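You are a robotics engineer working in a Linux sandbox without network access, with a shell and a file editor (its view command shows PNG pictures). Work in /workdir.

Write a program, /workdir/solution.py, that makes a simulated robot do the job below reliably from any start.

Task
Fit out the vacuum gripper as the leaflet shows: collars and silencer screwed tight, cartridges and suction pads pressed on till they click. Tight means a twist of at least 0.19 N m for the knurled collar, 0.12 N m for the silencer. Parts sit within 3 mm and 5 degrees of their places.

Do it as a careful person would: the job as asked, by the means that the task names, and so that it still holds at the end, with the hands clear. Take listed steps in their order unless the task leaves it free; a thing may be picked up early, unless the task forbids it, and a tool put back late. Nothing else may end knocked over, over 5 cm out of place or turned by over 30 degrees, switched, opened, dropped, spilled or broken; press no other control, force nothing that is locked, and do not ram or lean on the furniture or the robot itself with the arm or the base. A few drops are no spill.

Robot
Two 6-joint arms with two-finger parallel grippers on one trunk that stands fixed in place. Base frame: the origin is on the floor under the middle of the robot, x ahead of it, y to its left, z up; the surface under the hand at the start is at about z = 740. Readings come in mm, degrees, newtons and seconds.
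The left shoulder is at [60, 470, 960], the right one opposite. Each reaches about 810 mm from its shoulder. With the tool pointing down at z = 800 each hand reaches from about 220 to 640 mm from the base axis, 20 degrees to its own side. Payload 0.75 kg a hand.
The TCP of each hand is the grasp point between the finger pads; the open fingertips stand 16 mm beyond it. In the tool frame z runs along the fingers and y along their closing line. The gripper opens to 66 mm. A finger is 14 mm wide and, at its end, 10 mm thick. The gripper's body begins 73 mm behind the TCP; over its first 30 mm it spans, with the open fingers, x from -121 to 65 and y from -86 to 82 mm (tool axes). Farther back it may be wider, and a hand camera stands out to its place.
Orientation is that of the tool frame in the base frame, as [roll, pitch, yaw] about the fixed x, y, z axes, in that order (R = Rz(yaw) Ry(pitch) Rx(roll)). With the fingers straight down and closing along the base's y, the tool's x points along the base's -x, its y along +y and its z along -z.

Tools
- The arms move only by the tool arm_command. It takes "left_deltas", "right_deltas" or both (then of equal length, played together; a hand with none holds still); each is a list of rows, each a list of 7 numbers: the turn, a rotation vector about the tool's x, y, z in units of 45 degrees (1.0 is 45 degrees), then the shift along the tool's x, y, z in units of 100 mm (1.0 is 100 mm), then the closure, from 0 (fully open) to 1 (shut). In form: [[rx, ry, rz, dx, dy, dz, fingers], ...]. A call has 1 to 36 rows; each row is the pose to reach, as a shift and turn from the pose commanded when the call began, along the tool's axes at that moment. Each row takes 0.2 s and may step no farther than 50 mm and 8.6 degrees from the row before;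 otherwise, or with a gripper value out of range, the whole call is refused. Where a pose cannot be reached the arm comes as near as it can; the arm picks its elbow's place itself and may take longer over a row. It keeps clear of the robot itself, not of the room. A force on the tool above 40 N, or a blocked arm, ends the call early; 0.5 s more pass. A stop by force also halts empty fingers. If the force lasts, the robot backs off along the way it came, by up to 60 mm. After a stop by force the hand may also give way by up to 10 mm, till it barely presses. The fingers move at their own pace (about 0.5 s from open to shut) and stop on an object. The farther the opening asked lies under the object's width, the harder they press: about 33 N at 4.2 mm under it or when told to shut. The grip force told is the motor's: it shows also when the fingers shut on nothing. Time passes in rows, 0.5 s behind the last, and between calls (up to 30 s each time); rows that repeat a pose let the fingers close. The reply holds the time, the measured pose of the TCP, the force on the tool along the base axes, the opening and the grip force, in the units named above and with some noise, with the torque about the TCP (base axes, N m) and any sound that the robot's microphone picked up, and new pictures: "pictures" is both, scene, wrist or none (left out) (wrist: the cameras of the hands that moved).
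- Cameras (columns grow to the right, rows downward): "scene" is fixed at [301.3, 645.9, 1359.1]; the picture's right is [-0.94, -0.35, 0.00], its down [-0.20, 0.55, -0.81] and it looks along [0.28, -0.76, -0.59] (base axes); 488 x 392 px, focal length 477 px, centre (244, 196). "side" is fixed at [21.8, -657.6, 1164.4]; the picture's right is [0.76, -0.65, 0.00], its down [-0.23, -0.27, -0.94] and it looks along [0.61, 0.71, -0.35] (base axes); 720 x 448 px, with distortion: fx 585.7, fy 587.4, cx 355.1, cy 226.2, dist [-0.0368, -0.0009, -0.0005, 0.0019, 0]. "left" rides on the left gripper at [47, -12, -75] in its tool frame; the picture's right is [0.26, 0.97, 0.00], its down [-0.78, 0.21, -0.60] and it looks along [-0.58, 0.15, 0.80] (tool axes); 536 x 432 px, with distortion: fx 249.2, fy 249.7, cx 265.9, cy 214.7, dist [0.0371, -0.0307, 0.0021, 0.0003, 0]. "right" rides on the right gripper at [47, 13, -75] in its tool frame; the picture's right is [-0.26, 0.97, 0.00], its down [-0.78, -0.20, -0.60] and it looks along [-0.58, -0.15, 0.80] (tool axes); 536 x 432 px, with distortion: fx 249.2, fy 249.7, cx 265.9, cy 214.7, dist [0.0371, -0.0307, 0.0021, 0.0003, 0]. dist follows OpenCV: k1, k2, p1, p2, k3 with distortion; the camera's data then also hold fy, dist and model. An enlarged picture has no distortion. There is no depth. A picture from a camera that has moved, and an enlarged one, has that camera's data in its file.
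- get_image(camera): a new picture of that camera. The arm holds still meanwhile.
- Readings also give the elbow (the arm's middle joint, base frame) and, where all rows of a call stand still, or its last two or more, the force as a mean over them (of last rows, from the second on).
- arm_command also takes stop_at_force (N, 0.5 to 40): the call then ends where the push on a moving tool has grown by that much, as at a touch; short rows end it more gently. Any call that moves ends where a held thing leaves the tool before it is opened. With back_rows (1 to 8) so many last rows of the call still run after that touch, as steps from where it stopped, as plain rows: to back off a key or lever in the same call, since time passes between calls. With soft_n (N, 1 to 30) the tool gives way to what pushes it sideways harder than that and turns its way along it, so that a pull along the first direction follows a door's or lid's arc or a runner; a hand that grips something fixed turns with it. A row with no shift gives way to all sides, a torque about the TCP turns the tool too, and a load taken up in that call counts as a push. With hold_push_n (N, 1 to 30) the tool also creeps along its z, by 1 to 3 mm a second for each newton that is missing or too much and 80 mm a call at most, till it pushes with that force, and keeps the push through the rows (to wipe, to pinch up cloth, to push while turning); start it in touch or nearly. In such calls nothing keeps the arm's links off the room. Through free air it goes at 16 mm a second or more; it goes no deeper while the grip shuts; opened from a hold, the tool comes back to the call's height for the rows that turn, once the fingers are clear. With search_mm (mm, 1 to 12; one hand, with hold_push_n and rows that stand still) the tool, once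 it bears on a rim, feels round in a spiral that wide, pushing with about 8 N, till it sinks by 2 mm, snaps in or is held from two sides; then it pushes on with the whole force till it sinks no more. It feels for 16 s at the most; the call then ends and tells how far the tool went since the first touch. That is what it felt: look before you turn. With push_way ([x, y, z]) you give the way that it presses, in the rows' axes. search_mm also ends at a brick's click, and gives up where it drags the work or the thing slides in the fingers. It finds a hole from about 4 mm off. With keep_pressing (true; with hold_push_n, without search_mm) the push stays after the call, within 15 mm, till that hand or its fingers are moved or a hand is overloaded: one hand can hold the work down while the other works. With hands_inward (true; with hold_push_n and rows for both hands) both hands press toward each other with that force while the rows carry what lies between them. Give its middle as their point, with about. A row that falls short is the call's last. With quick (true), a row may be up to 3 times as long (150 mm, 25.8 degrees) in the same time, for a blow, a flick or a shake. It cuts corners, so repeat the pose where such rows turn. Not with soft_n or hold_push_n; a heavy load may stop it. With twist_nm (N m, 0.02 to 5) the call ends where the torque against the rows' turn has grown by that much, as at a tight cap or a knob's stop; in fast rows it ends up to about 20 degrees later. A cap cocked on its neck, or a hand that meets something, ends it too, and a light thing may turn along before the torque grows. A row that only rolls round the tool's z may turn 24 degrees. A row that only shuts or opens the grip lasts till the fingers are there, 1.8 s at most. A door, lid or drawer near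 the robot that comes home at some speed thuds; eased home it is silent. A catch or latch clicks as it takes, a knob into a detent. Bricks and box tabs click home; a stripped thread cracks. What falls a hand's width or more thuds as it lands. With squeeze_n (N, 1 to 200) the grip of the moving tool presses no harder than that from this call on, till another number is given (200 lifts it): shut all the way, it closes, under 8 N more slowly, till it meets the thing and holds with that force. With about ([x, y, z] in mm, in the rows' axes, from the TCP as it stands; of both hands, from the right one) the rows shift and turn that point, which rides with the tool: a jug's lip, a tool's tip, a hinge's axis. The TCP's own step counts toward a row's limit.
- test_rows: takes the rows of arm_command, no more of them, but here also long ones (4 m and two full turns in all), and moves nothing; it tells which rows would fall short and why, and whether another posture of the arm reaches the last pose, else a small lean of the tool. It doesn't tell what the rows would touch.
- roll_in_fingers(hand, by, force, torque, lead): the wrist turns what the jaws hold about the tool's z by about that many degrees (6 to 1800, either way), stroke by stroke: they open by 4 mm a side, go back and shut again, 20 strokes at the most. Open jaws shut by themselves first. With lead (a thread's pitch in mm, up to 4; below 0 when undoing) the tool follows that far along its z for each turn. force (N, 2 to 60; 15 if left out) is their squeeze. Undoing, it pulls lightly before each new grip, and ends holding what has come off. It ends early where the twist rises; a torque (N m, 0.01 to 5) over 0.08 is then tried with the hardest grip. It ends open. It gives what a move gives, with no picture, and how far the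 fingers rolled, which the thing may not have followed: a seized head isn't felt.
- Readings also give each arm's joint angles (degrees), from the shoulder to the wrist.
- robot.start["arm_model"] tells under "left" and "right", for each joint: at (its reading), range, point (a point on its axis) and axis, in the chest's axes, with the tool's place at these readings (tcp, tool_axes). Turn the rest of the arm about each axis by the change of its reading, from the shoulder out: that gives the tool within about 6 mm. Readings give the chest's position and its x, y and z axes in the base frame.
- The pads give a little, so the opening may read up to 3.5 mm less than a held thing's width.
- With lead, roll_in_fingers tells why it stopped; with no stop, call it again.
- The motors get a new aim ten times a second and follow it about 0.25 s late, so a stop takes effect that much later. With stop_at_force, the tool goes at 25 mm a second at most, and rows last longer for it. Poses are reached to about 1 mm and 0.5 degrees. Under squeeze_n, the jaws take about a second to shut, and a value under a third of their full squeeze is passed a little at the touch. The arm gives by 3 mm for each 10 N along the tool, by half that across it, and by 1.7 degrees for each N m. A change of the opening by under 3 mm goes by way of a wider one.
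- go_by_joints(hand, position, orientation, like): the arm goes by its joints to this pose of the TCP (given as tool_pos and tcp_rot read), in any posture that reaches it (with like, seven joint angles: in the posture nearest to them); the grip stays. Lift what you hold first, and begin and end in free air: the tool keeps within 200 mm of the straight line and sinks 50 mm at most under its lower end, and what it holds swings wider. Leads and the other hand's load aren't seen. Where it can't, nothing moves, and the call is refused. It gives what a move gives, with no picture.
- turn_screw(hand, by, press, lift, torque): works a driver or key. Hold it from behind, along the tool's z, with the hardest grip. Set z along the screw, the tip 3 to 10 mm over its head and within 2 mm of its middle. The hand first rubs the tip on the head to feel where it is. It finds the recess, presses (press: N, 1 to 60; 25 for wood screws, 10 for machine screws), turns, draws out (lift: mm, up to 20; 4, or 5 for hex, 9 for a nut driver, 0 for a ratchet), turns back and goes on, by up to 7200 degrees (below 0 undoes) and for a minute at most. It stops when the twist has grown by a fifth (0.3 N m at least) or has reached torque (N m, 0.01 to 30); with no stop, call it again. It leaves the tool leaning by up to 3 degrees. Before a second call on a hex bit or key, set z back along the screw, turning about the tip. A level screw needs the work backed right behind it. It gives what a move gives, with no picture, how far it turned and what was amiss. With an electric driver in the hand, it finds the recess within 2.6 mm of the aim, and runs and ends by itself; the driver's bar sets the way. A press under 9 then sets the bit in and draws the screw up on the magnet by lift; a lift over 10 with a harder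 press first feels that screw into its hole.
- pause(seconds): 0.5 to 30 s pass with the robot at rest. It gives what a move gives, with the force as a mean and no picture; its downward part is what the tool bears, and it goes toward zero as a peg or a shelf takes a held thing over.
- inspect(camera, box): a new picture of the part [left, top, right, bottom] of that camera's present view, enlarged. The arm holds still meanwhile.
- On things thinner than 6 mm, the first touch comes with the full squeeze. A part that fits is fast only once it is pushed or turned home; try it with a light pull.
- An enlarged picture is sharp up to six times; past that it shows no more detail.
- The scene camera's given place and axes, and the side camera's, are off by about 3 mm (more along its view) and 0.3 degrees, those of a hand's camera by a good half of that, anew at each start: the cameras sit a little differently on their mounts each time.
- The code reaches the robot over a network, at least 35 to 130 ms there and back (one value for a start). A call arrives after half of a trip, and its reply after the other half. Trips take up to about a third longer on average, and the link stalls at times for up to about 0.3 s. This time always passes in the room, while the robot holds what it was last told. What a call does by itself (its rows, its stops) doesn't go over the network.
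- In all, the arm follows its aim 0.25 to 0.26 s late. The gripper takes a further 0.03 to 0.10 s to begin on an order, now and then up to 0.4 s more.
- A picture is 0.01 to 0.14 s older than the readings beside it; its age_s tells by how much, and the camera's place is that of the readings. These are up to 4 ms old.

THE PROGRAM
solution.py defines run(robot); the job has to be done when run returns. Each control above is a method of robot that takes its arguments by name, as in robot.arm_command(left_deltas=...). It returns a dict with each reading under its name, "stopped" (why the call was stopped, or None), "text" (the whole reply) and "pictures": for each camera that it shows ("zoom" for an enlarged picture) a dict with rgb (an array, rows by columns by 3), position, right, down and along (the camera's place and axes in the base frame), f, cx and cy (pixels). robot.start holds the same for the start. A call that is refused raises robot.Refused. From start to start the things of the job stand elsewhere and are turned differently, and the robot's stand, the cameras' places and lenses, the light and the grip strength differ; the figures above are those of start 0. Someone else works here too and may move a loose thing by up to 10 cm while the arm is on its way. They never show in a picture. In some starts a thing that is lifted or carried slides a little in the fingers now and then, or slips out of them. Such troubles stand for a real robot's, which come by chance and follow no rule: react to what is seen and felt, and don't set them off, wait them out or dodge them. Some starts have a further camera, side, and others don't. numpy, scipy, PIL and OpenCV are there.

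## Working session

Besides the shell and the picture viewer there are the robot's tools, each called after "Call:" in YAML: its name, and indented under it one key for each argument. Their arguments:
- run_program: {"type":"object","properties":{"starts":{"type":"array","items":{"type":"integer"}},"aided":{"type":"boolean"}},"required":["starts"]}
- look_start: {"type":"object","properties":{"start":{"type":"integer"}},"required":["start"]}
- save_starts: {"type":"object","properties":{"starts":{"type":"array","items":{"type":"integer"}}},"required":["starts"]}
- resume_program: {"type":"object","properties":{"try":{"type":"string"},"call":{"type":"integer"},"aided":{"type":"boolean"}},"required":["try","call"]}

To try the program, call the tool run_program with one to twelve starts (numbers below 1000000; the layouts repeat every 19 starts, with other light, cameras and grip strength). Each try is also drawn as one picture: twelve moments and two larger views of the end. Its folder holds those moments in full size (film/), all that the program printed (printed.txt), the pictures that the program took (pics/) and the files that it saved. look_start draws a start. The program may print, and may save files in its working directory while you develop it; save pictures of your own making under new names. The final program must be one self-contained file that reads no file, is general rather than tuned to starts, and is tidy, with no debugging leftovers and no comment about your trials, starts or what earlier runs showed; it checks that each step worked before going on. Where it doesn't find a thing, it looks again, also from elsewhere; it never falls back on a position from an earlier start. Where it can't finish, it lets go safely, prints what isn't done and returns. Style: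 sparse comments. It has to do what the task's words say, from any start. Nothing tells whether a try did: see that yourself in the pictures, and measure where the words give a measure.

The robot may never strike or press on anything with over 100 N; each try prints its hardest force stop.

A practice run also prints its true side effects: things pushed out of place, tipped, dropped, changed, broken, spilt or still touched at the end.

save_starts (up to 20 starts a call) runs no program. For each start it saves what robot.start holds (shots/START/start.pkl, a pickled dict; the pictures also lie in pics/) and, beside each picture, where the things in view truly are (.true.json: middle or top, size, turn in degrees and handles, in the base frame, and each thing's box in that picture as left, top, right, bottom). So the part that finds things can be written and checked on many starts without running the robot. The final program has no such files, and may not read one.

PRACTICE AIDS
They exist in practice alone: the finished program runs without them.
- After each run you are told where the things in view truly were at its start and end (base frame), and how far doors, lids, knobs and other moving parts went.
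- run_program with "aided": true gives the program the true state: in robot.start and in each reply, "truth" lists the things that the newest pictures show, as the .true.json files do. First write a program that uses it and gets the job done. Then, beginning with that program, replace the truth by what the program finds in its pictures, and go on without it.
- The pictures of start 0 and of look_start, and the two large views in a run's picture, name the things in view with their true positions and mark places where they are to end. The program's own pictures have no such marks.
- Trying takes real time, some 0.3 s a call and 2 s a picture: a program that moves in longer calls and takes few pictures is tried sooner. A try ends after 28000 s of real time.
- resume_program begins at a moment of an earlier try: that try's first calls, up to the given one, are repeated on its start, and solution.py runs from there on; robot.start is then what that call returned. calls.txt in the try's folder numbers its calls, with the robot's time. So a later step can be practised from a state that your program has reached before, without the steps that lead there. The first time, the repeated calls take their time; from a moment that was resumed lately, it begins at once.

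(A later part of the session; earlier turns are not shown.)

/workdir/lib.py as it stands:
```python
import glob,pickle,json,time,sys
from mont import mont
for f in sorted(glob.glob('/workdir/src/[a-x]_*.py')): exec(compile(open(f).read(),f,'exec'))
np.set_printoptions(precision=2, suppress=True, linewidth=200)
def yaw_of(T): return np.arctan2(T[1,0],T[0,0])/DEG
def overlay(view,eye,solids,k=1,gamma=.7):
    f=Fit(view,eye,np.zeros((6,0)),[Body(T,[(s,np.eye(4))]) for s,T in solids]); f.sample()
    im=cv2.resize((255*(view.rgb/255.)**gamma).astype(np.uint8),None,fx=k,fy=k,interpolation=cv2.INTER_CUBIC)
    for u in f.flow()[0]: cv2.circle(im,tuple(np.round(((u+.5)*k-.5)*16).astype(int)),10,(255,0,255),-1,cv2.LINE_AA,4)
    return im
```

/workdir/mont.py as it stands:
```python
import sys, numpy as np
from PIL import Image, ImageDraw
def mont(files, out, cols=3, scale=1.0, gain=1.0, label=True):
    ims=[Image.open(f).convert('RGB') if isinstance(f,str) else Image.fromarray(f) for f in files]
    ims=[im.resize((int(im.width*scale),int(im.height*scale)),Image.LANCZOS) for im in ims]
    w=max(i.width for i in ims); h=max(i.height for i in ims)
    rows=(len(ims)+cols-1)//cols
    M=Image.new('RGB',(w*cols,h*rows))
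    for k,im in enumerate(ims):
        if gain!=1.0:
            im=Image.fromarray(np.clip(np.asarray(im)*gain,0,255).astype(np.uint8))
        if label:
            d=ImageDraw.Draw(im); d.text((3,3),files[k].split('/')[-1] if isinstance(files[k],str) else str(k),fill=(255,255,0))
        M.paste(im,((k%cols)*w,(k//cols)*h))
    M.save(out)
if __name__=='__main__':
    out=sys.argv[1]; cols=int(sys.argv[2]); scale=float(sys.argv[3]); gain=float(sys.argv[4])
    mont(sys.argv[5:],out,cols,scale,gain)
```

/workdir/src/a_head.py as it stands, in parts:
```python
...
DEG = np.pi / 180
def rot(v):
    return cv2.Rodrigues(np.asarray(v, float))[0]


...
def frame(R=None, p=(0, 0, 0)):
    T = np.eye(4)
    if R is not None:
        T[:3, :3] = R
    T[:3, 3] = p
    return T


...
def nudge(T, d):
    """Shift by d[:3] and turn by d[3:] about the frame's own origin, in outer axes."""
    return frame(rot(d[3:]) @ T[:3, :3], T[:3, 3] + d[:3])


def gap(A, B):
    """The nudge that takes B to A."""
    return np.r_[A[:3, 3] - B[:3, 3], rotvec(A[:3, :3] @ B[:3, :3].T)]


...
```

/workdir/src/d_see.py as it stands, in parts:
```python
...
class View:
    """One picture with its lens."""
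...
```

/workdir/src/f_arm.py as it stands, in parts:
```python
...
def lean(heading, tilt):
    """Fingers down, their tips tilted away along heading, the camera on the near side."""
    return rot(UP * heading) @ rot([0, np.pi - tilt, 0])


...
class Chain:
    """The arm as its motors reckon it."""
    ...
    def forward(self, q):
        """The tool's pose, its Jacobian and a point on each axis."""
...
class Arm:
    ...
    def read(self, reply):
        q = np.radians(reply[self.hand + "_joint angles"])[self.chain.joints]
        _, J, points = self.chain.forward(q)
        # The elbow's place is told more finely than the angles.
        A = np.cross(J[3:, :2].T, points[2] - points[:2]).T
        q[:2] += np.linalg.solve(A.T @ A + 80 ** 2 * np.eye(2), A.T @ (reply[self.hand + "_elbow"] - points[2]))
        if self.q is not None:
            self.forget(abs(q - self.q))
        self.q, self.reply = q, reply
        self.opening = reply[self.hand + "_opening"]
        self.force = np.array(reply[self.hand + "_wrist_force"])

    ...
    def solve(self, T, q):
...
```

```bash
cd /workdir && cut -c1-260 runs/006_start5/printed.txt | head -64; grep -n "down\|look.*t \|lag" runs/006_start5/printed.txt | cut -c1-250 | head -12; python3 -c "
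import pickle
m,L,S=pickle.load(open('runs/006_start5/log.pkl','rb'))
for n,name,k,r in L[5:8]+L[61:63]+L[126:127]: print(n,[np for np in k], r['text'][:200],'...',r['text'][-500:].replace('\n',' | '))
"
```

```text
mount 0.73 [ 1.63  1.49 -1.4 ] [ 48.78 -11.98 -78.53]
mount 0.86 [-0.2   0.55 -1.33] [ 47.38  12.18 -76.4 ]
 after line [-0.97 -2.61 -0.78]
#8 look left0 0.65 951 [-1.74  1.86  4.83] [-2.65  2.13  3.25] 
 corr [-1.36 -3.69  4.46] [ 0.41 -0.38 -0.06 -0.11 -0.31 -0.02]
 corr [ 3.71  7.57 -8.17] [-0.87  0.61  0.34  0.09  0.09 -0.22]
 corr [ 1.7  -2.52  2.14] [ 0.12  0.27 -0.76 -0.12  0.09  0.38]
#12 look left0b 0.62 857 [-2.53 -3.17  5.23] [-0.39 -0.36 -0.5 ] 
 after line [-1.54 -5.8   2.15]
#16 look left1 0.60 1026 [ 5.35  8.72 -6.77] [ 0.29 -0.04  1.21] 
 corr [3.71 1.43 7.2 ] [-0.42 -0.58 -0.31  0.13  0.1  -0.19]
 corr [  1.83   3.93 -10.33] [-0.48  0.86  0.46  0.13 -0.56  0.31]
 corr [2.98 2.03 6.63] [-0.32 -0.45 -0.48 -0.17  0.57 -0.5 ]
#20 look left1b 0.59 1191 [-7.43 -8.31 -1.07] [ 0.04 -0.02 -1.2 ] 
 after line [-2.47  0.3  -6.48]
#24 look left2 0.62 725 [-1.05 -3.15  2.25] [-0.28 -0.26 -0.25] 
 corr [ 2.21 -1.59  6.88] [-0.03 -0.5  -0.62  0.06  0.59 -0.08]
 corr [ 0.32  5.27 -5.41] [-0.57  0.35  0.58  0.05 -0.41  0.32]
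 corr [-1.79 -8.43  7.36] [ 0.94 -0.49 -0.73  0.05  0.5  -0.58]
#28 look left2b 0.63 748 [ 0.86  2.48 -3.48] [0.34 0.27 0.37] 
 after line [-1.81 -2.54 -0.18]
#32 look left3 0.69 293 [ 2.58  6.13 -0.85] [0.17 0.22 0.62] 
 corr [-3.27 -8.31  1.67] [ 1.   -0.03 -0.24 -0.83  0.05  1.17]
 corr [1.13 3.71 2.1 ] [-0.48 -0.46  0.56  0.8  -0.56 -0.96]
 corr [-0.77 -3.53  0.38] [ 0.37  0.15 -0.44 -0.07  0.43  0.12]
#36 look left3b 0.69 278 [ 3.12  6.67 -2.96] [0.2  0.25 0.84] 
 after line [ 1.94  4.2  -4.41]
#40 look left4 0.74 411 [-4.47 -5.89  0.97] [-0.09  0.28 -0.93] 
 corr [-0.21 -1.6   5.39] [ 0.14 -0.42 -0.16 -0.02  0.12  0.35]
 corr [ 2.16  3.79 -5.99] [-0.35  0.59 -0.05 -0.23  0.01 -0.24]
 corr [-6.64 -8.26 -1.76] [ 1.    0.17 -0.03 -0.05  0.1   0.28]
#44 look left4b 0.74 403 [4.15 5.13 1.56] [-0.06 -0.14  0.53] 
 after line [ 3.54  4.64 -2.  ]
#48 look left5 0.62 785 [-1.99 -2.35 -1.52] [-0.19 -0.46 -0.37] 
 corr [-0.79 -1.91  1.44] [ 0.22  0.01 -0.26 -0.2   0.1   0.25]
 corr [ 2.59  3.82 -1.28] [-0.48 -0.1   0.42  0.3  -0.28 -0.24]
 corr [-6.91 -6.54  0.82] [ 0.86  0.04 -0.31  0.01  0.46  0.16]
#52 look left5b 0.62 831 [ 3.43  3.71 -0.87] [-0.02 -0.13  0.45] 
#57 look leftt 0.51 575 [-0.66 -2.16 -0.3 ] [-0.12 -0.08 -0.06] 
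#59 look leftt 0.46 472 [-5.01 -4.09 -0.23] [-0.08  0.06 -0.72] 
#64 down 2 t 85.6 tip [398.27  41.6   20.8 ] F [-17.7   1.8  27. ] T [1.71, -2.71, 1.18] o 20.2 0.0 | left joints allow a turn about the tool's z of: [170.0, -180.0]
     lag [-0.28 -0.43  0.02 -0.1   0.36 -0.7 ]
 after line [ 5.64 -5.59 -0.8 ]
#71 look right0 0.66 884 [-3.92  2.12  3.36] [-2.23 -1.01  1.29] 
 corr [ 1.42 -2.13  1.36] [-0.29 -0.32  0.34  0.13 -0.28 -0.21]
 corr [-1.87  3.1  -5.29] [ 0.46  0.67 -0.24 -0.37  0.01  0.38]
 corr [ 8.   -9.79  5.92] [-1.29 -0.55 -0.13  0.14  0.4  -0.33]
#75 look right0b 0.65 939 [-8.48  8.61 -3.94] [-0.2   0.31  1.14] 
 after line [ 6.37 -5.81  2.56]
#79 look right1 0.67 891 [-3.39  3.19 -4.91] [-0.34  0.23  0.37] 
 corr [-4.22  6.32  5.5 ] [ 0.6  -0.47 -0.14  0.46 -0.12 -0.38]
 corr [ 1.   -4.62 -6.05] [-0.3   0.6  -0.03 -0.33  0.58 -0.09]
 corr [-2.33  1.92  0.33] [ 0.21 -0.18  0.28  0.28 -0.23  0.11]
#83 look right1b 0.68 899 [ 4.39 -3.86  1.37] [ 0.14 -0.19 -0.61] 
 after line [-1.78  6.24  3.9 ]
#87 look right2 0.72 519 [ 2.15 -4.75 -2.23] [ 0.1   0.04 -0.51] 
 corr [-1.47  0.62 -5.06] [ 0.22  0.52  0.07 -0.27 -0.11  0.06]
 corr [ 3.09 -1.67  8.7 ] [-0.35 -0.88 -0.14  0.12  0.1  -0.23]
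 corr [-1.79 -0.43 -3.48] [ 0.    0.14  0.45  0.11 -0.29  0.17]
#91 look right2b 0.71 524 [-0.57  0.66 -0.64] [-0.05 -0.01  0.11] 
 after line [ 1.92 -4.41 -3.49]
#95 look right3 0.67 299 [-1.69  2.71  0.26] [-0.1   0.09  0.19] 
 corr [ 1.63 -0.72  1.5 ] [-0.1   0.14 -0.65 -0.09  0.65  0.13]
 corr [-4.4   7.62 -1.87] [ 0.81 -0.1   0.65 -0.06 -0.64 -0.09]
39:#57 look leftt 0.51 575 [-0.66 -2.16 -0.3 ] [-0.12 -0.08 -0.06] 
40:#59 look leftt 0.46 472 [-5.01 -4.09 -0.23] [-0.08  0.06 -0.72] 
41:#64 down 2 t 85.6 tip [398.27  41.6   20.8 ] F [-17.7   1.8  27. ] T [1.71, -2.71, 1.18] o 20.2 0.0 | left joints allow a turn about the tool's z of: [170.0, -180.0]
42:     lag [-0.28 -0.43  0.02 -0.1   0.36 -0.7 ]
79:#120 look rightt 0.61 359 [-2.54  1.26 -0.65] [ 0.02 -0.22  0.44] 
80:#122 look rightt 0.43 289 [ 0.85 -4.41  2.35] [-0.78  0.57 -0.14] 
81:#127 down 2 t 164.6 tip [408.04  -2.49  37.11] F [-17.7 -14.2  27.9] T [-1.15, -2.11, -1.52] o 20.2 0.1 | right joints allow a turn about the tool's z of: [170.0, -170.0] stops so far: 1, the hardest at 41 N
82:     lag [-0.    0.19  0.14  0.   -0.23 -0.  ]
6 ['left_deltas'] t: 20.2
left_tool_pos: [483.2, 110.4, 978.9]
left_tcp_rot: [179.8, 19.7, 139.3]
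left_wrist_force: [-5.8, 5.2, -1.3]
left_ft_torque: [-0.12, -0.08, 0.01]
left_opening: 65.9
left_finger_force: 0.0
left_ ... 4.1, -0.3] | left_elbow: [207.6, 346.6, 1198.6] | right_tool_pos: [295.9, -469.8, 1054.2] | right_tcp_rot: [179.6, 0.8, -179.9] | right_wrist_force: [1.4, -0.5, 0.8] | right_ft_torque: [0.02, -0.08, 0.01] | right_opening: 65.8 | right_finger_force: 0.1 | right_joint angles: [-0.2, -23.7, 0.0, 114.8, 0.4, 88.3, -0.3] | right_elbow: [-4.8, -468.7, 1258.3] | left joints allow a turn about the tool's z of: [170.0, -170.0] | chest position: [-0.3, 0.3, 959.9] | chest axes: [[1.0, 0.0, 0.0], [0.0, 1.0, 0.0], [0.0, 0.0, 1.0]]
7 ['left_deltas'] t: 21.4
left_tool_pos: [485.3, 109.5, 948.8]
left_tcp_rot: [-179.8, 20.0, 140.0]
left_wrist_force: [0.1, -0.7, 1.9]
left_ft_torque: [0.14, 0.1, 0.01]
left_opening: 65.9
left_finger_force: 0.1
left_joi ... .5, 0.2] | left_elbow: [210.1, 342.9, 1195.3] | right_tool_pos: [295.8, -469.7, 1054.2] | right_tcp_rot: [179.6, 0.8, -179.9] | right_wrist_force: [2.7, -0.2, -0.6] | right_ft_torque: [-0.03, -0.08, 0.04] | right_opening: 65.8 | right_finger_force: 0.1 | right_joint angles: [-0.2, -23.7, 0.0, 114.8, 0.4, 88.3, -0.3] | right_elbow: [-4.8, -468.7, 1258.3] | left joints allow a turn about the tool's z of: [170.0, -170.0] | chest position: [-0.3, 0.3, 959.9] | chest axes: [[1.0, 0.0, 0.0], [0.0, 1.0, 0.0], [0.0, 0.0, 1.0]]
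8 ['left_deltas', 'pictures'] t: 22.2
left_tool_pos: [485.3, 109.5, 948.6]
left_tcp_rot: [-179.8, 19.9, 139.9]
left_wrist_force: [1.1, -0.5, 2.2]
left_mean force: [0.78, -0.57, 2.2]
left_ft_torque: [0.17, 0.09, -0.03]
left_opening ...  1195.3] | right_tool_pos: [295.8, -469.7, 1054.2] | right_tcp_rot: [179.6, 0.8, -179.9] | right_wrist_force: [2.2, 0.5, 0.5] | right_mean force: [1.79, 0.19, 0.38] | right_ft_torque: [0.01, -0.04, -0.02] | right_opening: 65.8 | right_finger_force: 0.1 | right_joint angles: [-0.2, -23.7, 0.0, 114.8, 0.4, 88.3, -0.3] | right_elbow: [-4.8, -468.7, 1258.3] | left joints allow a turn about the tool's z of: [170.0, -170.0] | chest position: [-0.3, 0.3, 959.9] | chest axes: [[1.0, 0.0, 0.0], [0.0, 1.0, 0.0], [0.0, 0.0, 1.0]]
62 ['left_deltas'] t: 83.8
left_tool_pos: [406.2, 40.3, 779.8]
left_tcp_rot: [177.6, 12.0, 125.5]
left_wrist_force: [-15.1, 6.5, 24.8]
left_ft_torque: [1.36, -2.0, 0.94]
left_opening: 20.2
left_finger_force: 0.0
left_jo ... 3] | left_elbow: [219.1, 271.2, 1129.1] | right_tool_pos: [294.9, -469.2, 1054.8] | right_tcp_rot: [179.6, 0.7, -179.7] | right_wrist_force: [0.3, 0.6, -0.5] | right_ft_torque: [-0.02, 0.04, 0.02] | right_opening: 65.8 | right_finger_force: 0.1 | right_joint angles: [-0.1, -24.0, 0.0, 114.8, 0.4, 88.4, -0.3] | right_elbow: [-8.4, -470.7, 1256.2] | left joints allow a turn about the tool's z of: [170.0, -180.0] | chest position: [-0.5, -0.3, 958.4] | chest axes: [[1.0, 0.0, 0.0007], [0.0, 1.0, 0.0], [-0.0007, 0.0, 1.0]]
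63 ['left_deltas'] t: 84.8
left_tool_pos: [403.7, 44.9, 779.9]
left_tcp_rot: [177.2, 11.2, 123.2]
left_wrist_force: [-5.2, -5.8, 13.0]
left_ft_torque: [0.93, -1.31, 0.58]
left_opening: 20.2
left_finger_force: 0.0
left_j ... lbow: [215.6, 271.5, 1133.9] | right_tool_pos: [294.9, -469.2, 1054.8] | right_tcp_rot: [179.6, 0.7, -179.7] | right_wrist_force: [0.5, -0.8, 0.4] | right_ft_torque: [-0.01, -0.04, -0.01] | right_opening: 65.8 | right_finger_force: 0.0 | right_joint angles: [-0.1, -24.0, 0.0, 114.8, 0.4, 88.4, -0.3] | right_elbow: [-8.4, -470.7, 1256.2] | left joints allow a turn about the tool's z of: [170.0, -180.0] | chest position: [-0.3, -0.4, 958.4] | chest axes: [[1.0, 0.0, 0.0004], [0.0, 1.0, 0.0001], [-0.0004, -0.0001, 1.0]]
127 ['right_deltas'] t: 164.6
left_tool_pos: [294.8, 476.3, 1060.6]
left_tcp_rot: [177.5, 0.5, 177.4]
left_wrist_force: [-0.3, -0.2, 0.2]
left_ft_torque: [0.01, -0.01, 0.01]
left_opening: 65.6
left_finger_force: 0.1
left_ ... l_pos: [412.9, -2.6, 790.0] | right_tcp_rot: [177.1, 14.5, -131.9] | right_wrist_force: [-17.7, -14.2, 27.9] | right_ft_torque: [-1.15, -2.11, -1.52] | right_opening: 20.2 | right_finger_force: 0.1 | right_joint angles: [52.4, 48.8, 0.0, 66.7, 2.4, 49.9, 2.5] | right_elbow: [220.3, -262.5, 1113.1] | right joints allow a turn about the tool's z of: [170.0, -170.0] | chest position: [-1.9, -0.9, 959.1] | chest axes: [[1.0, 0.0, 0.0008], [0.0, 1.0, 0.0002], [-0.0008, -0.0002, 1.0]] | stops so far: 1, the hardest at 41 N
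```

```bash
cd /workdir && cat > t15.py <<'EOF'
from lib import *
st,log=pickle.load(open('runs/004_start0/log.pkl','rb'))
ims=[]; last=None; P=[]
for name,tag,kw,r in log:
    if 'right_tool_pos' in r: last=r
    if name=='inspect' and kw['camera']=='side' and abs(last['right_tool_pos'][2]-950)<50:
        P.append((View(r['pictures']['zoom']),frame(Rotation.from_euler('xyz',last['right_tcp_rot'],degrees=True).as_matrix(),last['right_tool_pos']),last['right_opening']))
print(len(P))
if __name__=='__main__':
    mont([(255*(P[i][0].rgb[:,140:580]/255.)**.5).astype(np.uint8) for i in(0,2,4,6,8,10,12)],'v/a.png',4,1.1)
EOF
python3 t15.py
```

```text
14
```

View /workdir/v/a.png

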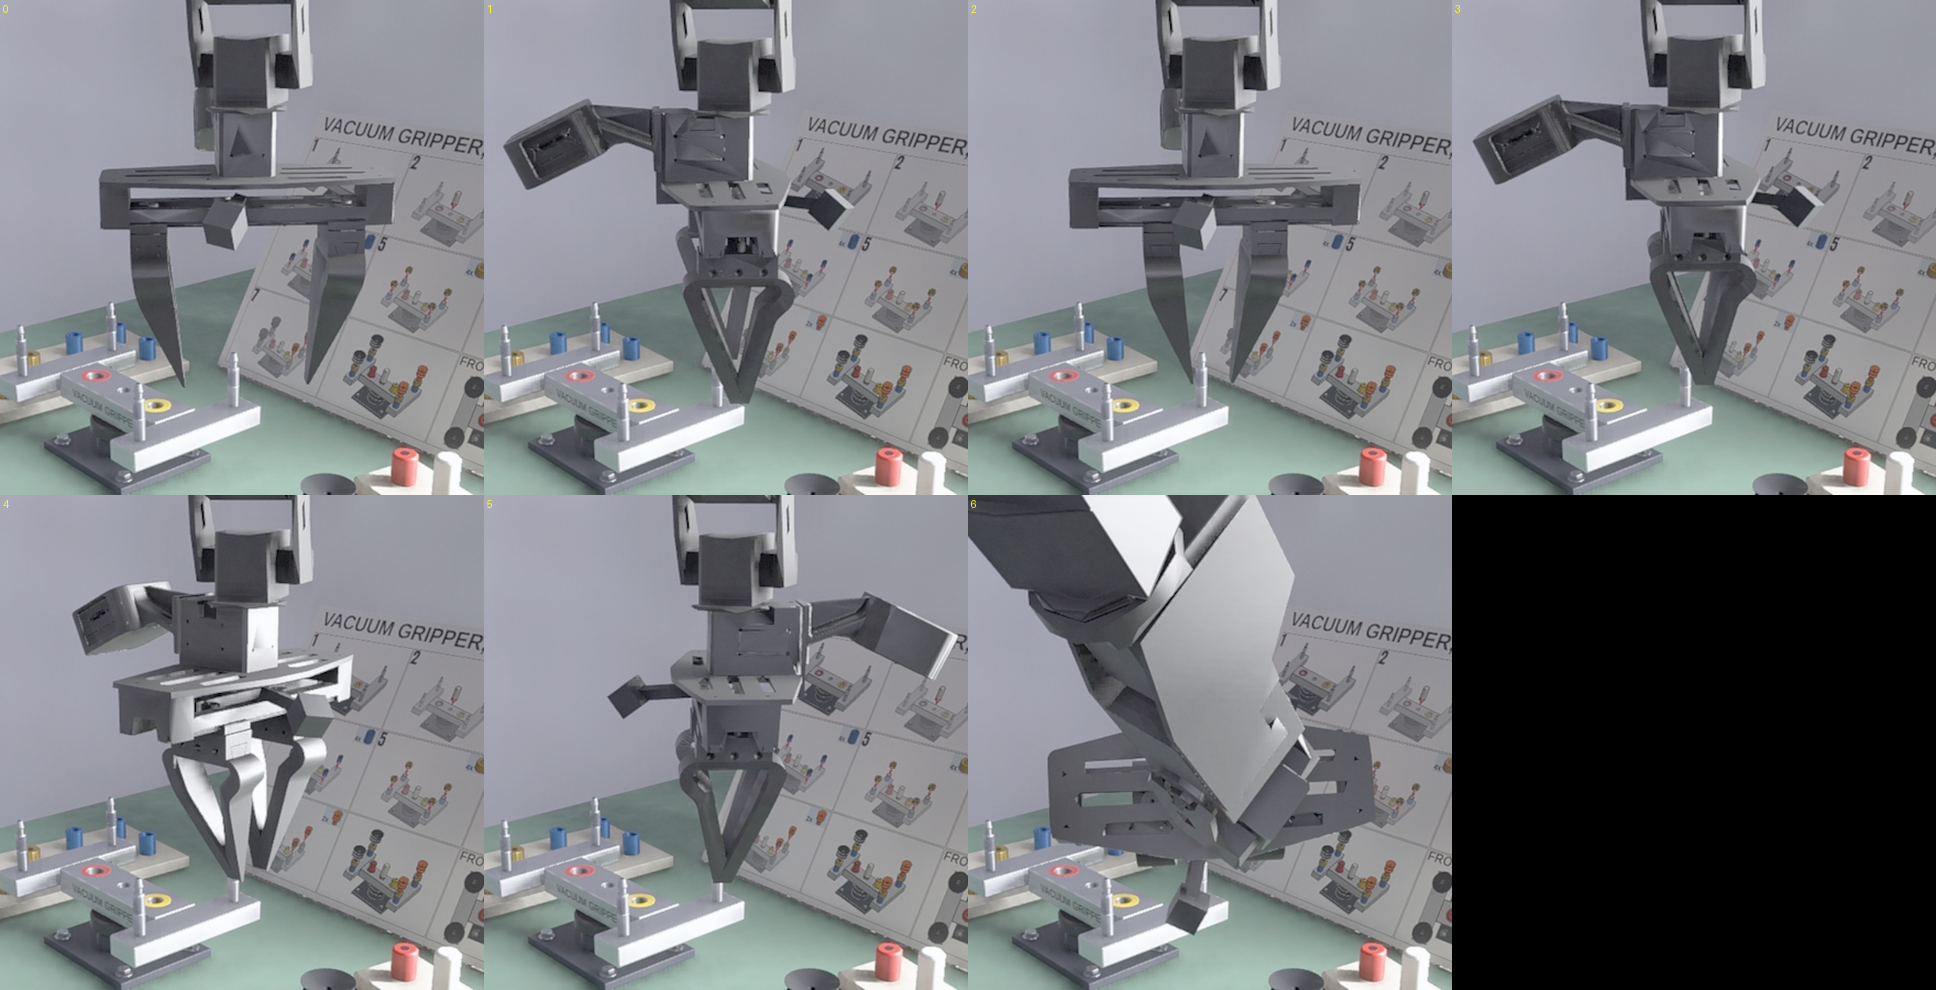

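```bash
cd /workdir && python3 - <<'EOF'
s=open('src/f_arm.py').read()
a=s.index("        _, J, points = self.chain.forward(q)\n        # The elbow"); b=s.index("        if self.q is not None:")
open('src/f_arm.py','w').write(s[:a]+s[b:])
EOF
cat > t16.py <<'EOF'
from lib import *
from scipy.optimize import least_squares
def ik(ch,T,q):
    for i in range(20):
        A,J,_=ch.forward(q); d=np.linalg.solve(J,gap(T,A)); q=q+d*min(1,.3/abs(d).max())
        if abs(d).max()<1e-7: break
    return q
for run in sys.argv[1:]:
  m,L,S=pickle.load(open(f'runs/{run}/log.pkl','rb'))[:3]
  for h in('left','right'):
    ch=Chain(m[h],frame(None,(0,0,960))); D=np.eye(4); recs=[]
    for n,name,k,r in L:
        if name=='arm_command' and h+'_deltas' in k:
            if r['stopped'] or 'out of reach' in r['text'] or np.linalg.norm(r[h+'_wrist_force'])>20: break
            Ds=[D@frame(rot(np.array(d[:3])*45*DEG),np.array(d[3:6])*100) for d in k[h+'_deltas']]; D=Ds[-1]
            recs.append((n,Ds,np.radians(r[h+'_joint angles'])[ch.joints],r))
    C0=frame(lean(0,0),ch.tool[:3,3])
    def lags(x): return np.array([ik(ch,nudge(C0,x)@Ds[-1],q)-q for n,Ds,q,r in recs])/DEG
    Q=np.array([q for n,Ds,q,r in recs])
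    def res(x):
        l=lags(x[:6]); return (l-[0,x[6],x[7],0,x[8],0]).ravel()
    x=least_squares(res,np.zeros(9)).x; print(run,h,'C0',x[:3],x[3:6]/DEG,'sag',x[6:])
    l=lags(x[:6]); dq=np.diff(Q,axis=0,prepend=Q[:1])/DEG
    for j in range(6):
        print(j,'up',np.percentile(l[dq[:,j]>.15,j],[10,50,90]),'down',np.percentile(l[dq[:,j]<-.15,j],[10,50,90]),'all',l[:,j].min().round(2),l[:,j].max().round(2))
    if h=='left' and run==sys.argv[1]:
        for i in range(0,28): print(recs[i][0],len(recs[i][1]),Q[i]/DEG,dq[i],l[i])
    # error of readings against vision
    if 1:
        qs={n:q for n,Ds,q,r in recs}
        for hh,_,sl,T,sc,n in S:
            if hh==h and n in qs and run==sys.argv[1]:
                print(n,(qs[n]/DEG).round(),'err joints',(ik(ch,T,qs[n])-qs[n])/DEG,'cart',gap(T,ch.forward(qs[n])[0])*[1,1,1,1/DEG,1/DEG,1/DEG])
EOF
python3 t16.py 006_start5 006_start7
```

```text
006_start5 left C0 [ 1.48 -0.65  9.02] [-0.52 -0.23 -0.14] sag [-0.86 -0.54 -0.34]
0 up [0.06 0.15 0.23] down [-0.25 -0.09 -0.  ] all -1.05 0.3
1 up [-0.37 -0.23 -0.11] down [-2.26 -2.02 -1.85] all -2.33 0.71
2 up [-0.67 -0.35  0.15] down [-1.29 -0.78 -0.58] all -1.46 0.38
3 up [-0.02  0.11  0.29] down [-0.21 -0.1   0.29] all -0.33 0.48
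4 up [-0.4  -0.14  0.08] down [-0.8  -0.41 -0.04] all -0.93 0.37
5 up [-0.17  0.07  0.25] down [-0.23 -0.04  0.16] all -2.04 0.75
1 12 [  0.4 -22.4 114.5  -0.6  88.    0.5] [0. 0. 0. 0. 0. 0.] [-0.18  0.17 -0.6   0.21 -0.16 -0.01]
4 1 [  0.3 -22.3 114.6  -0.5  88.    0.5] [-0.1  0.1  0.1  0.1  0.   0. ] [-0.08  0.07 -0.7   0.11 -0.16 -0.01]
6 18 [40.3 27.6 68.7 -0.1 64.1 -0.3] [ 40.   49.9 -45.9   0.4 -23.9  -0.8] [ 0.1  -0.15 -1.3   0.2  -0.01 -0.04]
7 3 [40.3 28.4 73.   0.1 58.5  0.2] [ 0.   0.8  4.3  0.2 -5.6  0.5] [ 0.18 -0.28 -0.03  0.1  -0.75  0.09]
8 1 [40.3 28.4 73.1  0.1 58.5  0.2] [0.  0.  0.1 0.  0.  0. ] [ 0.18 -0.28 -0.13  0.1  -0.75  0.09]
9 2 [41.  28.9 73.  -2.9 57.7 -2. ] [ 0.7  0.5 -0.1 -3.  -0.8 -2.2] [ 0.13 -0.29 -0.93 -0.1  -0.44 -0.24]
10 2 [40.4 29.2 73.4 -2.7 58.1 -2.2] [-0.6  0.3  0.4  0.2  0.4 -0.2] [-0.06 -0.21 -0.42  0.08 -0.03 -0.04]
11 2 [41.5 28.7 72.3 -2.9 58.1 -1.6] [ 1.1 -0.5 -1.1 -0.2  0.   0.6] [ 0.1  -2.23 -0.48 -0.13 -0.64 -0.03]
12 1 [41.5 28.7 72.2 -2.9 58.1 -1.6] [ 0.   0.  -0.1  0.   0.   0. ] [ 0.1  -2.23 -0.38 -0.13 -0.64 -0.03]
13 3 [41.  27.2 65.9 -2.9 66.9 -2.1] [-0.5 -1.5 -6.3  0.   8.8 -0.5] [-0.28 -1.9  -0.59  0.18 -0.33 -0.18]
14 5 [43.  33.2 69.8 -2.7 68.2 -1.9] [2.  6.  3.9 0.2 1.3 0.2] [ 0.17 -0.06 -0.9   0.1   0.05  0.16]
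15 3 [42.7 35.  71.3 -3.  63.9 -1.9] [-0.3  1.8  1.5 -0.3 -4.3  0. ] [-0.22 -0.31 -0.23  0.08 -0.56 -0.27]
16 1 [42.7 35.  71.3 -3.  63.9 -1.9] [0. 0. 0. 0. 0. 0.] [-0.22 -0.31 -0.23  0.08 -0.56 -0.27]
17 2 [43.1 34.6 70.6 -2.3 64.9 -2.5] [ 0.4 -0.4 -0.7  0.7  1.  -0.6] [ 0.06 -2.12 -0.78  0.23 -0.14 -0.09]
18 2 [43.4 35.2 71.4 -2.3 64.2 -2. ] [ 0.3  0.6  0.8  0.  -0.7  0.5] [ 0.19 -0.22 -0.44 -0.17 -0.03 -0.03]
19 2 [43.9 34.4 70.5 -2.6 65.3 -2.8] [ 0.5 -0.8 -0.9 -0.3  1.1 -0.8] [ 0.17 -2.14 -0.91  0.01 -0.05  0.08]
20 1 [43.9 34.4 70.4 -2.6 65.3 -2.8] [ 0.   0.  -0.1  0.   0.   0. ] [ 0.17 -2.14 -0.81  0.01 -0.05  0.08]
21 3 [42.9 32.6 64.8 -2.3 73.3 -2. ] [-1.  -1.8 -5.6  0.3  8.   0.8] [-0.11 -2.27 -0.57  0.21 -0.41  0.14]
22 6 [38.  24.5 92.  -2.4 58.5 -2.3] [ -4.9  -8.1  27.2  -0.1 -14.8  -0.3] [-0.08 -1.75 -0.2  -0.03 -0.38 -0.13]
23 4 [37.9 27.7 94.  -2.4 53.9 -2.1] [-0.1  3.2  2.   0.  -4.6  0.2] [-0.19 -0.19 -0.52 -0.02 -0.04  0.2 ]
24 1 [37.9 27.7 94.  -2.5 53.9 -2.1] [ 0.   0.   0.  -0.1  0.   0. ] [-0.19 -0.19 -0.52  0.08 -0.04  0.2 ]
25 2 [37.3 27.2 93.1 -2.5 54.9 -2.3] [-0.6 -0.5 -0.9  0.   1.  -0.2] [-0.12 -1.93 -0.79  0.01 -0.13 -0.09]
26 2 [37.4 27.8 94.3 -2.5 53.9 -1.9] [ 0.1  0.6  1.2  0.  -1.   0.4] [ 0.2  -0.12 -0.53 -0.03 -0.21 -0.04]
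27 2 [38.  27.3 93.  -2.5 54.8 -2.8] [ 0.6 -0.5 -1.3  0.   0.9 -0.9] [ 0.16 -1.85 -0.67 -0.08 -0.21  0.16]
28 1 [38.  27.3 93.  -2.5 54.8 -2.8] [0. 0. 0. 0. 0. 0.] [ 0.16 -1.85 -0.67 -0.08 -0.21  0.16]
29 3 [37.3 23.  90.2 -2.5 62.3 -1.9] [-0.7 -4.3 -2.8  0.   7.5  0.9] [-0.22 -1.86 -0.59  0.29 -0.39  0.03]
30 6 [31.1 28.  95.  -2.7 22.8 -2.3] [ -6.2   5.    4.8  -0.2 -39.5  -0.4] [-0.07 -0.28  0.14  0.32 -0.76 -0.21]
31 3 [30.  30.7 96.2 -2.7 18.5 -2.3] [-1.1  2.7  1.2  0.  -4.3  0. ] [ 0.01 -0.36  0.08 -0.33 -0.79  0.75]
8 [40. 28. 73.  0. 58.  0.] err joints [-0.92 -0.59  0.52  2.81  0.17  1.91] cart [-1.58  2.14  2.45 -2.52  2.29  3.27]
12 [42. 29. 72. -3. 58. -2.] err joints [-0.97 -0.67  0.61  2.89  0.18  1.78] cart [-1.79  2.79  2.28 -2.57  2.33  3.18]
16 [43. 35. 71. -3. 64. -2.] err joints [-0.77 -1.16  1.77  2.42 -0.99  2.27] cart [-3.27  2.5   1.31 -2.31  1.51  3.66]
20 [44. 34. 70. -3. 65. -3.] err joints [-0.77 -1.22  1.83  2.38 -1.01  2.27] cart [-3.21  2.67  1.62 -2.27  1.53  3.59]
24 [38. 28. 94. -2. 54. -2.] err joints [-0.86 -0.79  1.11  2.56 -0.63  2.17] cart [-2.74  1.73  1.17 -2.08  1.15  4.35]
28 [38. 27. 93. -2. 55. -3.] err joints [-0.79 -0.84  1.11  2.39 -0.62  2.35] cart [-2.74  1.57  1.52 -2.05  1.08  4.33]
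32 [30. 31. 96. -3. 18. -2.] err joints [-0.9  -0.71  0.95  3.13 -0.36  1.53] cart [-0.28  6.26  1.66 -2.99  1.55  4.05]
36 [30. 31. 96. -3. 19. -1.] err joints [-0.85 -0.77  1.06  2.87 -0.49  1.85] cart [-0.56  6.06  1.86 -3.02  1.46  4.09]
40 [37. 41. 64. -2. 51. -2.] err joints [-0.94 -0.78  0.98  2.88 -0.12  1.88] cart [-1.19  3.78  1.98 -2.82  2.17  3.39]
44 [37. 40. 64. -3. 51. -2.] err joints [-0.93 -0.72  1.02  2.85 -0.17  1.82] cart [-1.29  3.82  1.1  -2.77  2.19  3.3 ]
48 [46. 42. 64. -3. 45. -2.] err joints [-0.8  -1.23  2.09  2.6  -1.42  1.98] cart [-0.81  4.37  1.65 -2.88  2.07  3.2 ]
52 [46. 42. 63. -3. 46. -2.] err joints [-0.77 -1.35  2.39  2.48 -1.7   2.07] cart [-1.13  4.32  1.45 -2.88  1.98  3.18]
57 [52. 43. 76. -2. 50. -3.] err joints [-0.71 -0.92  1.79  2.29 -1.33  2.35] cart [-1.67  3.31  0.19 -1.93  1.65  4.09]
59 [52. 44. 77. -3. 47. -1.] err joints [-0.76 -0.99  1.81  2.46 -1.41  2.14] cart [-1.37  3.29  0.91 -2.11  1.61  4.1 ]
006_start5 right C0 [ 0.33 -0.64  7.32] [ 0.41  0.62 -0.13] sag [-1.32 -0.5   0.07]
0 up [-0.05  0.14  0.2 ] down [-0.28 -0.13  0.08] all -0.32 0.29
1 up [-0.68 -0.46 -0.18] down [-2.47 -2.25 -1.95] all -2.71 -0.05
2 up [-0.6  -0.28 -0.04] down [-1.62 -0.85 -0.58] all -1.84 0.17
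3 up [-0.24  0.06  0.35] down [-0.32 -0.    0.17] all -0.54 0.5
4 up [-0.06  0.21  0.68] down [-0.39 -0.16  0.18] all -0.64 0.95
5 up [-0.16  0.12  0.27] down [-0.26 -0.07  0.27] all -0.5 0.5
71 [43. 34. 63. -0. 63. -0.] err joints [ 0.79  0.51 -0.99 -2.39  1.65  0.18] cart [-1.46 -0.72 -0.67 -2.49 -0.73  0.87]
75 [42. 34. 64.  2. 61. -0.] err joints [ 0.77  0.39 -0.72 -2.33  1.48  0.21] cart [-2.07 -0.84 -1.25 -2.41 -0.67  0.92]
79 [44. 40. 63.  2. 67.  0.] err joints [ 0.79  0.39 -0.8  -2.36  1.42  0.34] cart [-1.43 -1.09 -0.29 -2.31 -0.85  0.96]
83 [44. 39. 63.  3. 67. -0.] err joints [ 0.85  0.42 -0.71 -2.38  1.38  0.36] cart [-2.01 -0.92 -1.15 -2.38 -0.8   1.01]
87 [25. 37. 76.  3. 61. -0.] err joints [ 0.76 -0.08 -0.04 -2.17  0.81  0.16] cart [-2.47 -0.85  0.46 -2.09 -0.22  1.47]
91 [25. 37. 77.  2. 61.  0.] err joints [ 0.79 -0.01  0.05 -2.25  0.73  0.2 ] cart [-2.75 -0.93 -0.48 -2.17 -0.18  1.52]
95 [20. 41. 77.  3. 26. -1.] err joints [ 0.8  -0.15  0.14 -2.86  0.94  0.8 ] cart [-4.5   3.   -1.28 -2.24  0.17  1.53]
99 [19. 41. 76.  2. 27. -0.] err joints [ 0.94 -0.21  0.23 -2.94  0.88  0.91] cart [-5.02  4.15 -1.03 -2.26  0.14  1.57]
103 [39. 46. 54.  2. 55.  0.] err joints [ 0.71  0.29 -0.37 -2.29  1.03  0.32] cart [-2.53 -0.29 -2.4  -2.24 -0.61  0.81]
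107 [38. 44. 55.  2. 54. -0.] err joints [ 0.82  0.19 -0.31 -2.46  0.97  0.45] cart [-2.94  0.48 -1.65 -2.27 -0.7   0.83]
111 [46. 47. 52.  3. 50. -1.] err joints [ 0.7   0.28 -0.3  -2.27  0.82  0.06] cart [-2.64  0.25 -2.71 -2.1  -1.03  1.04]
115 [47. 47. 51.  3. 50. -1.] err joints [ 0.72  0.27 -0.34 -2.47  0.88  0.19] cart [-2.4  -0.09 -2.5  -2.18 -1.17  0.93]
120 [52. 47. 67.  2. 53. -0.] err joints [ 0.66  0.27 -0.07 -2.45  0.54  0.16] cart [-1.19 -2.   -2.9  -1.93 -1.3   1.51]
006_start7 left C0 [ 0.91 -1.38  5.43] [ 0.06 -0.12 -0.29] sag [-0.14 -0.82 -0.01]
0 up [-0.13  0.07  0.31] down [-0.27 -0.11  0.05] all -0.36 0.32
1 up [0.12 0.23 0.43] down [-1.34 -1.26 -1.06] all -1.47 1.55
2 up [-0.89 -0.5  -0.17] down [-1.58 -1.23 -0.86] all -1.65 0.0
3 up [-0.27  0.01  0.33] down [-0.35 -0.05  0.2 ] all -0.81 0.59
4 up [-0.08  0.27  0.44] down [-0.52 -0.18  0.08] all -0.63 0.61
5 up [-0.34 -0.03  0.41] down [-0.48 -0.07  0.48] all -0.81 1.65
006_start7 right C0 [1.05 1.32 9.67] [ 0.22 -0.4   0.15] sag [-0.52 -1.11  0.23]
0 up [-0.24  0.12  0.25] down [-0.28 -0.12  0.04] all -0.41 0.51
1 up [-0.37 -0.18  0.  ] down [-1.66 -1.37 -0.33] all -1.82 0.23
2 up [-1.25 -0.85 -0.62] down [-1.85 -1.51 -1.33] all -1.92 -0.43
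3 up [-0.31 -0.01  0.24] down [-0.32 -0.06  0.3 ] all -0.58 0.94
4 up [0.17 0.47 0.74] down [-0.22  0.14  0.43] all -0.43 0.83
5 up [-0.36  0.13  0.33] down [-0.25 -0.01  0.57] all -1.07 0.68
```

```bash
cd /workdir && cat > t17.py <<'EOF'
from lib import *
def ik(ch,T,q):
    for i in range(20):
        A,J,_=ch.forward(q); d=np.linalg.solve(J,gap(T,A)); q=q+d*min(1,.3/abs(d).max())
        if abs(d).max()<1e-7: break
    return q
st,log=pickle.load(open('runs/004_start5/log.pkl','rb')); h='right'
ch=Chain(st['arm_model'][h],frame(None,(0,0,960))); C=nudge(frame(lean(0,0),ch.tool[:3,3]),np.array([0,-.6,7.3,.41*DEG,.62*DEG,0])); A=[];W=[];Q=[];CC=[]
for name,tag,kw,r in log:
    if name=='arm_command' and h+'_deltas' in kw:
        d=np.array(kw[h+'_deltas'][-1]); C=C@frame(rot(d[:3]*45*DEG),d[3:6]*100); q=np.radians(r[h+'_joint angles'])[ch.joints]
        A.append((ik(ch,C,q)-q)/DEG); W.append(np.r_[r[h+'_wrist_force'],r[h+'_ft_torque']]); Q.append(q/DEG)
A=np.array(A)[3:]; W=np.array(W)[3:]; Q=np.array(Q)[3:]
X=np.c_[A,np.ones(len(A))]; M=np.linalg.lstsq(X,W,rcond=None)[0]; print(M.T,(W-X@M).std(0),W.std(0))
J=ch.forward(Q.mean(0)*DEG)[1].copy(); J[:3]/=1000; print(J.T@M.T[:,:6])
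for i in range(0,48): print(Q[i],A[i],W[i])
EOF
python3 t17.py
```

```text
[[ 1.4  -4.29  2.26  0.15 -6.15 -0.01 -7.15]
 [-0.58 -4.31  1.85  0.21 -7.07 -0.76 -7.01]
 [ 1.12  1.71  1.49  0.44 -2.82 -0.67  1.52]
 [ 0.03  0.03 -0.03 -0.16  0.43  0.04  0.12]
 [ 0.14 -0.03 -0.02 -0.15 -0.49 -0.06 -0.16]
 [-0.11 -0.   -0.03 -0.09 -0.04  0.05  0.01]] [0.92 0.91 0.53 0.04 0.03 0.02] [4.55 4.61 1.36 0.14 0.13 0.02]
[[-0.92  0.01 -0.2  -0.07 -0.39 -0.26]
 [-0.6  -0.72 -1.02 -0.26  1.49  0.35]
 [-0.49  0.98 -1.33 -0.22  2.92  0.33]
 [-0.06  0.01 -0.07 -0.18 -0.13 -0.1 ]
 [-0.12  0.92 -0.64 -0.07  1.28  0.09]
 [ 0.15  0.    0.01 -0.01  0.01 -0.05]]
[45.1 32.5 74.7 -0.1 47.6 -0.1] [ 0.18 -0.81 -0.41  0.16  0.02 -0.07] [-5.9  -5.9  -0.6   0.08 -0.18 -0.04]
[45.1 32.7 74.3  0.  47.8 -0.4] [ 0.01 -0.72 -0.51  0.16  0.03  0.01] [-5.1  -5.   -1.1   0.1  -0.15  0.02]
[45.  33.1 73.7  0.1 48.  -0.4] [-0.05 -0.84 -0.41  0.15  0.05 -0.2 ] [-5.7  -4.6  -0.4   0.06 -0.19 -0.04]
[44.8 33.2 73.3  0.2 48.3 -0.7] [-0.01 -0.65 -0.51  0.15 -0.04 -0.1 ] [-5.6  -5.8   0.7   0.12 -0.15  0.01]
[44.7 33.5 72.8  0.3 48.4 -0.9] [-0.07 -0.66 -0.53  0.14  0.08 -0.11] [-5.2  -5.5  -0.1   0.1  -0.19 -0.02]
[44.5 33.8 72.4  0.4 48.6 -1. ] [-0.03 -0.66 -0.64  0.14  0.11 -0.21] [-5.7  -5.1  -0.7   0.08 -0.14  0.01]
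[44.4 34.1 71.7  0.5 48.9 -1.2] [-0.09 -0.67 -0.46  0.13  0.03 -0.21] [-6.8  -5.4  -0.5   0.08 -0.11 -0.01]
[44.2 34.4 71.1  0.6 49.2 -1.4] [-0.05 -0.67 -0.39  0.12 -0.04 -0.21] [-5.9  -4.6   0.6   0.13 -0.17  0.  ]
[44.2 34.4 71.1  0.6 49.2 -1.4] [ 0.11 -0.97  0.14  0.03 -0.27 -0.01] [-2.5  -2.    1.1  -0.01 -0.06  0.  ]
[44.2 34.4 71.3  0.6 49.2 -1.4] [ 0.27 -1.26  0.46 -0.06 -0.49  0.19] [ 1.8   2.3   2.2  -0.11  0.12  0.01]
[44.2 34.4 72.   0.6 48.8 -1.2] [ 0.43 -1.56  0.28 -0.16 -0.32  0.19] [ 3.6   3.8   1.2  -0.1   0.18 -0.01]
[44.5 34.4 72.3  0.5 48.7 -1. ] [ 0.29 -1.85  0.49 -0.15 -0.44  0.19] [ 3.8   4.4   0.7  -0.11  0.16  0.04]
[44.6 34.4 73.   0.4 48.5 -0.9] [ 0.35 -2.14  0.3  -0.15 -0.46  0.3 ] [ 6.2   4.9  -0.4  -0.08  0.12  0.02]
[44.8 34.4 73.5  0.3 48.2 -0.6] [ 0.31 -2.42  0.3  -0.14 -0.38  0.21] [ 6.6   7.2  -1.   -0.12  0.17 -0.02]
[44.9 34.3 74.   0.2 48.  -0.4] [ 0.37 -2.61  0.3  -0.14 -0.4   0.22] [ 8.1   6.8  -1.1  -0.1   0.19 -0.04]
[45.  34.  74.6  0.1 47.7 -0.2] [ 0.44 -2.59  0.2  -0.14 -0.32  0.23] [ 7.5   6.5  -1.4  -0.13  0.16 -0.02]
[45.2 33.6 75.1  0.  47.5  0.1] [ 0.4  -2.46  0.19 -0.14 -0.33  0.15] [ 6.9   6.8  -0.9  -0.08  0.17 -0.01]
[45.4 33.5 75.4 -0.1 47.4  0.3] [ 0.37 -2.64  0.38 -0.14 -0.44  0.17] [ 6.7   6.6  -1.6  -0.13  0.16 -0.01]
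[45.6 33.1 76.  -0.2 47.2  0.5] [ 0.33 -2.51  0.26 -0.14 -0.44  0.19] [ 7.4   6.1  -0.7  -0.11  0.16  0.02]
[45.7 32.9 76.3 -0.3 47.   0.8] [ 0.4  -2.58  0.43 -0.15 -0.45  0.11] [ 7.4   6.6   0.   -0.12  0.15 -0.02]
[45.8 32.9 76.4 -0.3 47.   0.8] [ 0.13 -2.31 -0.14 -0.04 -0.24 -0.11] [ 5.6   6.1  -1.9  -0.09  0.09  0.02]
[45.8 32.9 76.4 -0.3 47.   0.7] [-0.03 -2.04 -0.62  0.06 -0.04 -0.23] [-0.9   0.6  -2.4   0.04 -0.09 -0.01]
[45.6 32.8 75.8 -0.2 47.1  0.4] [ 0.   -1.66 -0.51  0.06  0.07 -0.15] [-1.8  -1.4  -1.3   0.09 -0.13  0.03]
[45.4 32.8 75.4 -0.1 47.3  0.2] [ 0.04 -1.39 -0.6   0.06  0.08 -0.17] [-2.8  -2.3  -1.6   0.09 -0.16  0.02]
[45.4 32.8 74.9 -0.1 47.5  0.1] [ 0.2  -1.1  -0.6  -0.04  0.1   0.15] [-3.4  -4.3  -1.2   0.12 -0.15  0.03]
[45.4 32.8 74.4 -0.1 47.7  0.2] [ 0.36 -0.81 -0.6  -0.13  0.11  0.25] [-4.1  -4.4  -1.2   0.15 -0.11 -0.01]
[45.6 32.9 73.9 -0.2 48.   0.5] [ 0.32 -0.62 -0.61 -0.13  0.03  0.16] [-5.6  -5.6  -0.5   0.17 -0.1   0.02]
[45.7 33.2 73.4 -0.3 48.2  0.7] [ 0.38 -0.63 -0.62 -0.12  0.05  0.17] [-5.4  -5.3  -1.7   0.2  -0.07 -0.01]
[45.9 33.5 72.9 -0.4 48.4  1. ] [ 0.34 -0.64 -0.63 -0.11  0.07  0.07] [-6.4  -6.6  -0.7   0.17 -0.08  0.01]
[46.  33.9 72.2 -0.4 48.7  1. ] [ 0.4  -0.74 -0.46 -0.21 -0.    0.27] [-5.3  -5.4  -0.7   0.17 -0.08 -0.02]
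[46.2 34.2 71.7 -0.5 48.8  1.3] [ 0.35 -0.74 -0.48 -0.2   0.13  0.17] [-4.9  -6.6  -0.6   0.15 -0.08  0.02]
[46.3 34.5 71.3 -0.6 49.   1.4] [ 0.41 -0.74 -0.62 -0.19  0.16  0.26] [-5.1  -6.3  -0.3   0.18 -0.11  0.03]
[46.3 34.5 71.2 -0.6 49.   1.4] [ 0.25 -1.04  0.02 -0.1  -0.07  0.07] [-3.8  -3.9   0.3   0.13 -0.1  -0.01]
[46.3 34.5 71.2 -0.6 49.   1.4] [ 0.1  -1.34  0.54 -0.01 -0.3  -0.13] [ 1.2   0.7   0.1  -0.06  0.03 -0.02]
[46.3 34.5 71.9 -0.6 48.9  1.2] [-0.06 -1.64  0.37  0.09 -0.43 -0.13] [ 3.8   4.    1.5  -0.2   0.1   0.02]
[46.1 34.5 72.6 -0.5 48.7  1. ] [-0.02 -1.93  0.19  0.08 -0.45 -0.13] [ 4.3   6.1  -0.2  -0.16  0.09  0.01]
[46.  34.5 73.  -0.4 48.5  0.9] [-0.08 -2.22  0.3   0.07 -0.48 -0.24] [ 6.6   6.4  -1.2  -0.2   0.08 -0.01]
[45.8 34.5 73.6 -0.3 48.2  0.7] [-0.04 -2.51  0.21  0.07 -0.4  -0.24] [ 7.3   6.9  -0.9  -0.15  0.09  0.01]
[45.6 34.3 74.  -0.2 48.   0.4] [-0.   -2.6   0.31  0.06 -0.42 -0.15] [ 6.6   7.9  -1.4  -0.17  0.12  0.01]
[45.4 33.9 74.7 -0.1 47.7  0.2] [ 0.04 -2.48  0.11  0.06 -0.34 -0.16] [ 7.3   7.6  -1.8  -0.14  0.08  0.02]
[45.3 33.7 75.   0.  47.5 -0.1] [-0.03 -2.56  0.31  0.06 -0.35 -0.08] [ 6.8   8.4  -1.3  -0.15  0.1   0.02]
[45.2 33.4 75.6  0.  47.3 -0.2] [-0.09 -2.54  0.2   0.16 -0.36 -0.19] [ 6.6   7.6  -1.8  -0.18  0.1   0.02]
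[45.  33.1 76.1  0.2 47.1 -0.5] [-0.06 -2.51  0.18  0.06 -0.37 -0.11] [ 7.1   7.   -1.4  -0.16  0.1  -0.02]
[44.8 32.8 76.4  0.2 47.  -0.7] [-0.02 -2.49  0.36  0.16 -0.48 -0.13] [ 6.9   7.6  -1.4  -0.15  0.12  0.01]
[44.8 32.8 76.5  0.2 46.9 -0.7] [ 0.14 -2.21 -0.22  0.06 -0.17  0.09] [ 2.    1.5  -1.8  -0.01 -0.02  0.01]
[44.8 32.7 76.3  0.2 46.9 -0.7] [ 0.31 -1.84 -0.5  -0.04  0.04  0.31] [-0.6  -0.7  -3.3   0.17 -0.14  0.  ]
[44.9 32.7 75.8  0.2 47.1 -0.4] [ 0.37 -1.56 -0.49 -0.14  0.05  0.22] [-1.7  -2.3  -1.1   0.18 -0.09 -0.01]
[45.1 32.7 75.2  0.1 47.4 -0.1] [ 0.34 -1.28 -0.39 -0.14 -0.04  0.13] [-2.7  -3.8  -1.3   0.15 -0.07 -0.04]
```

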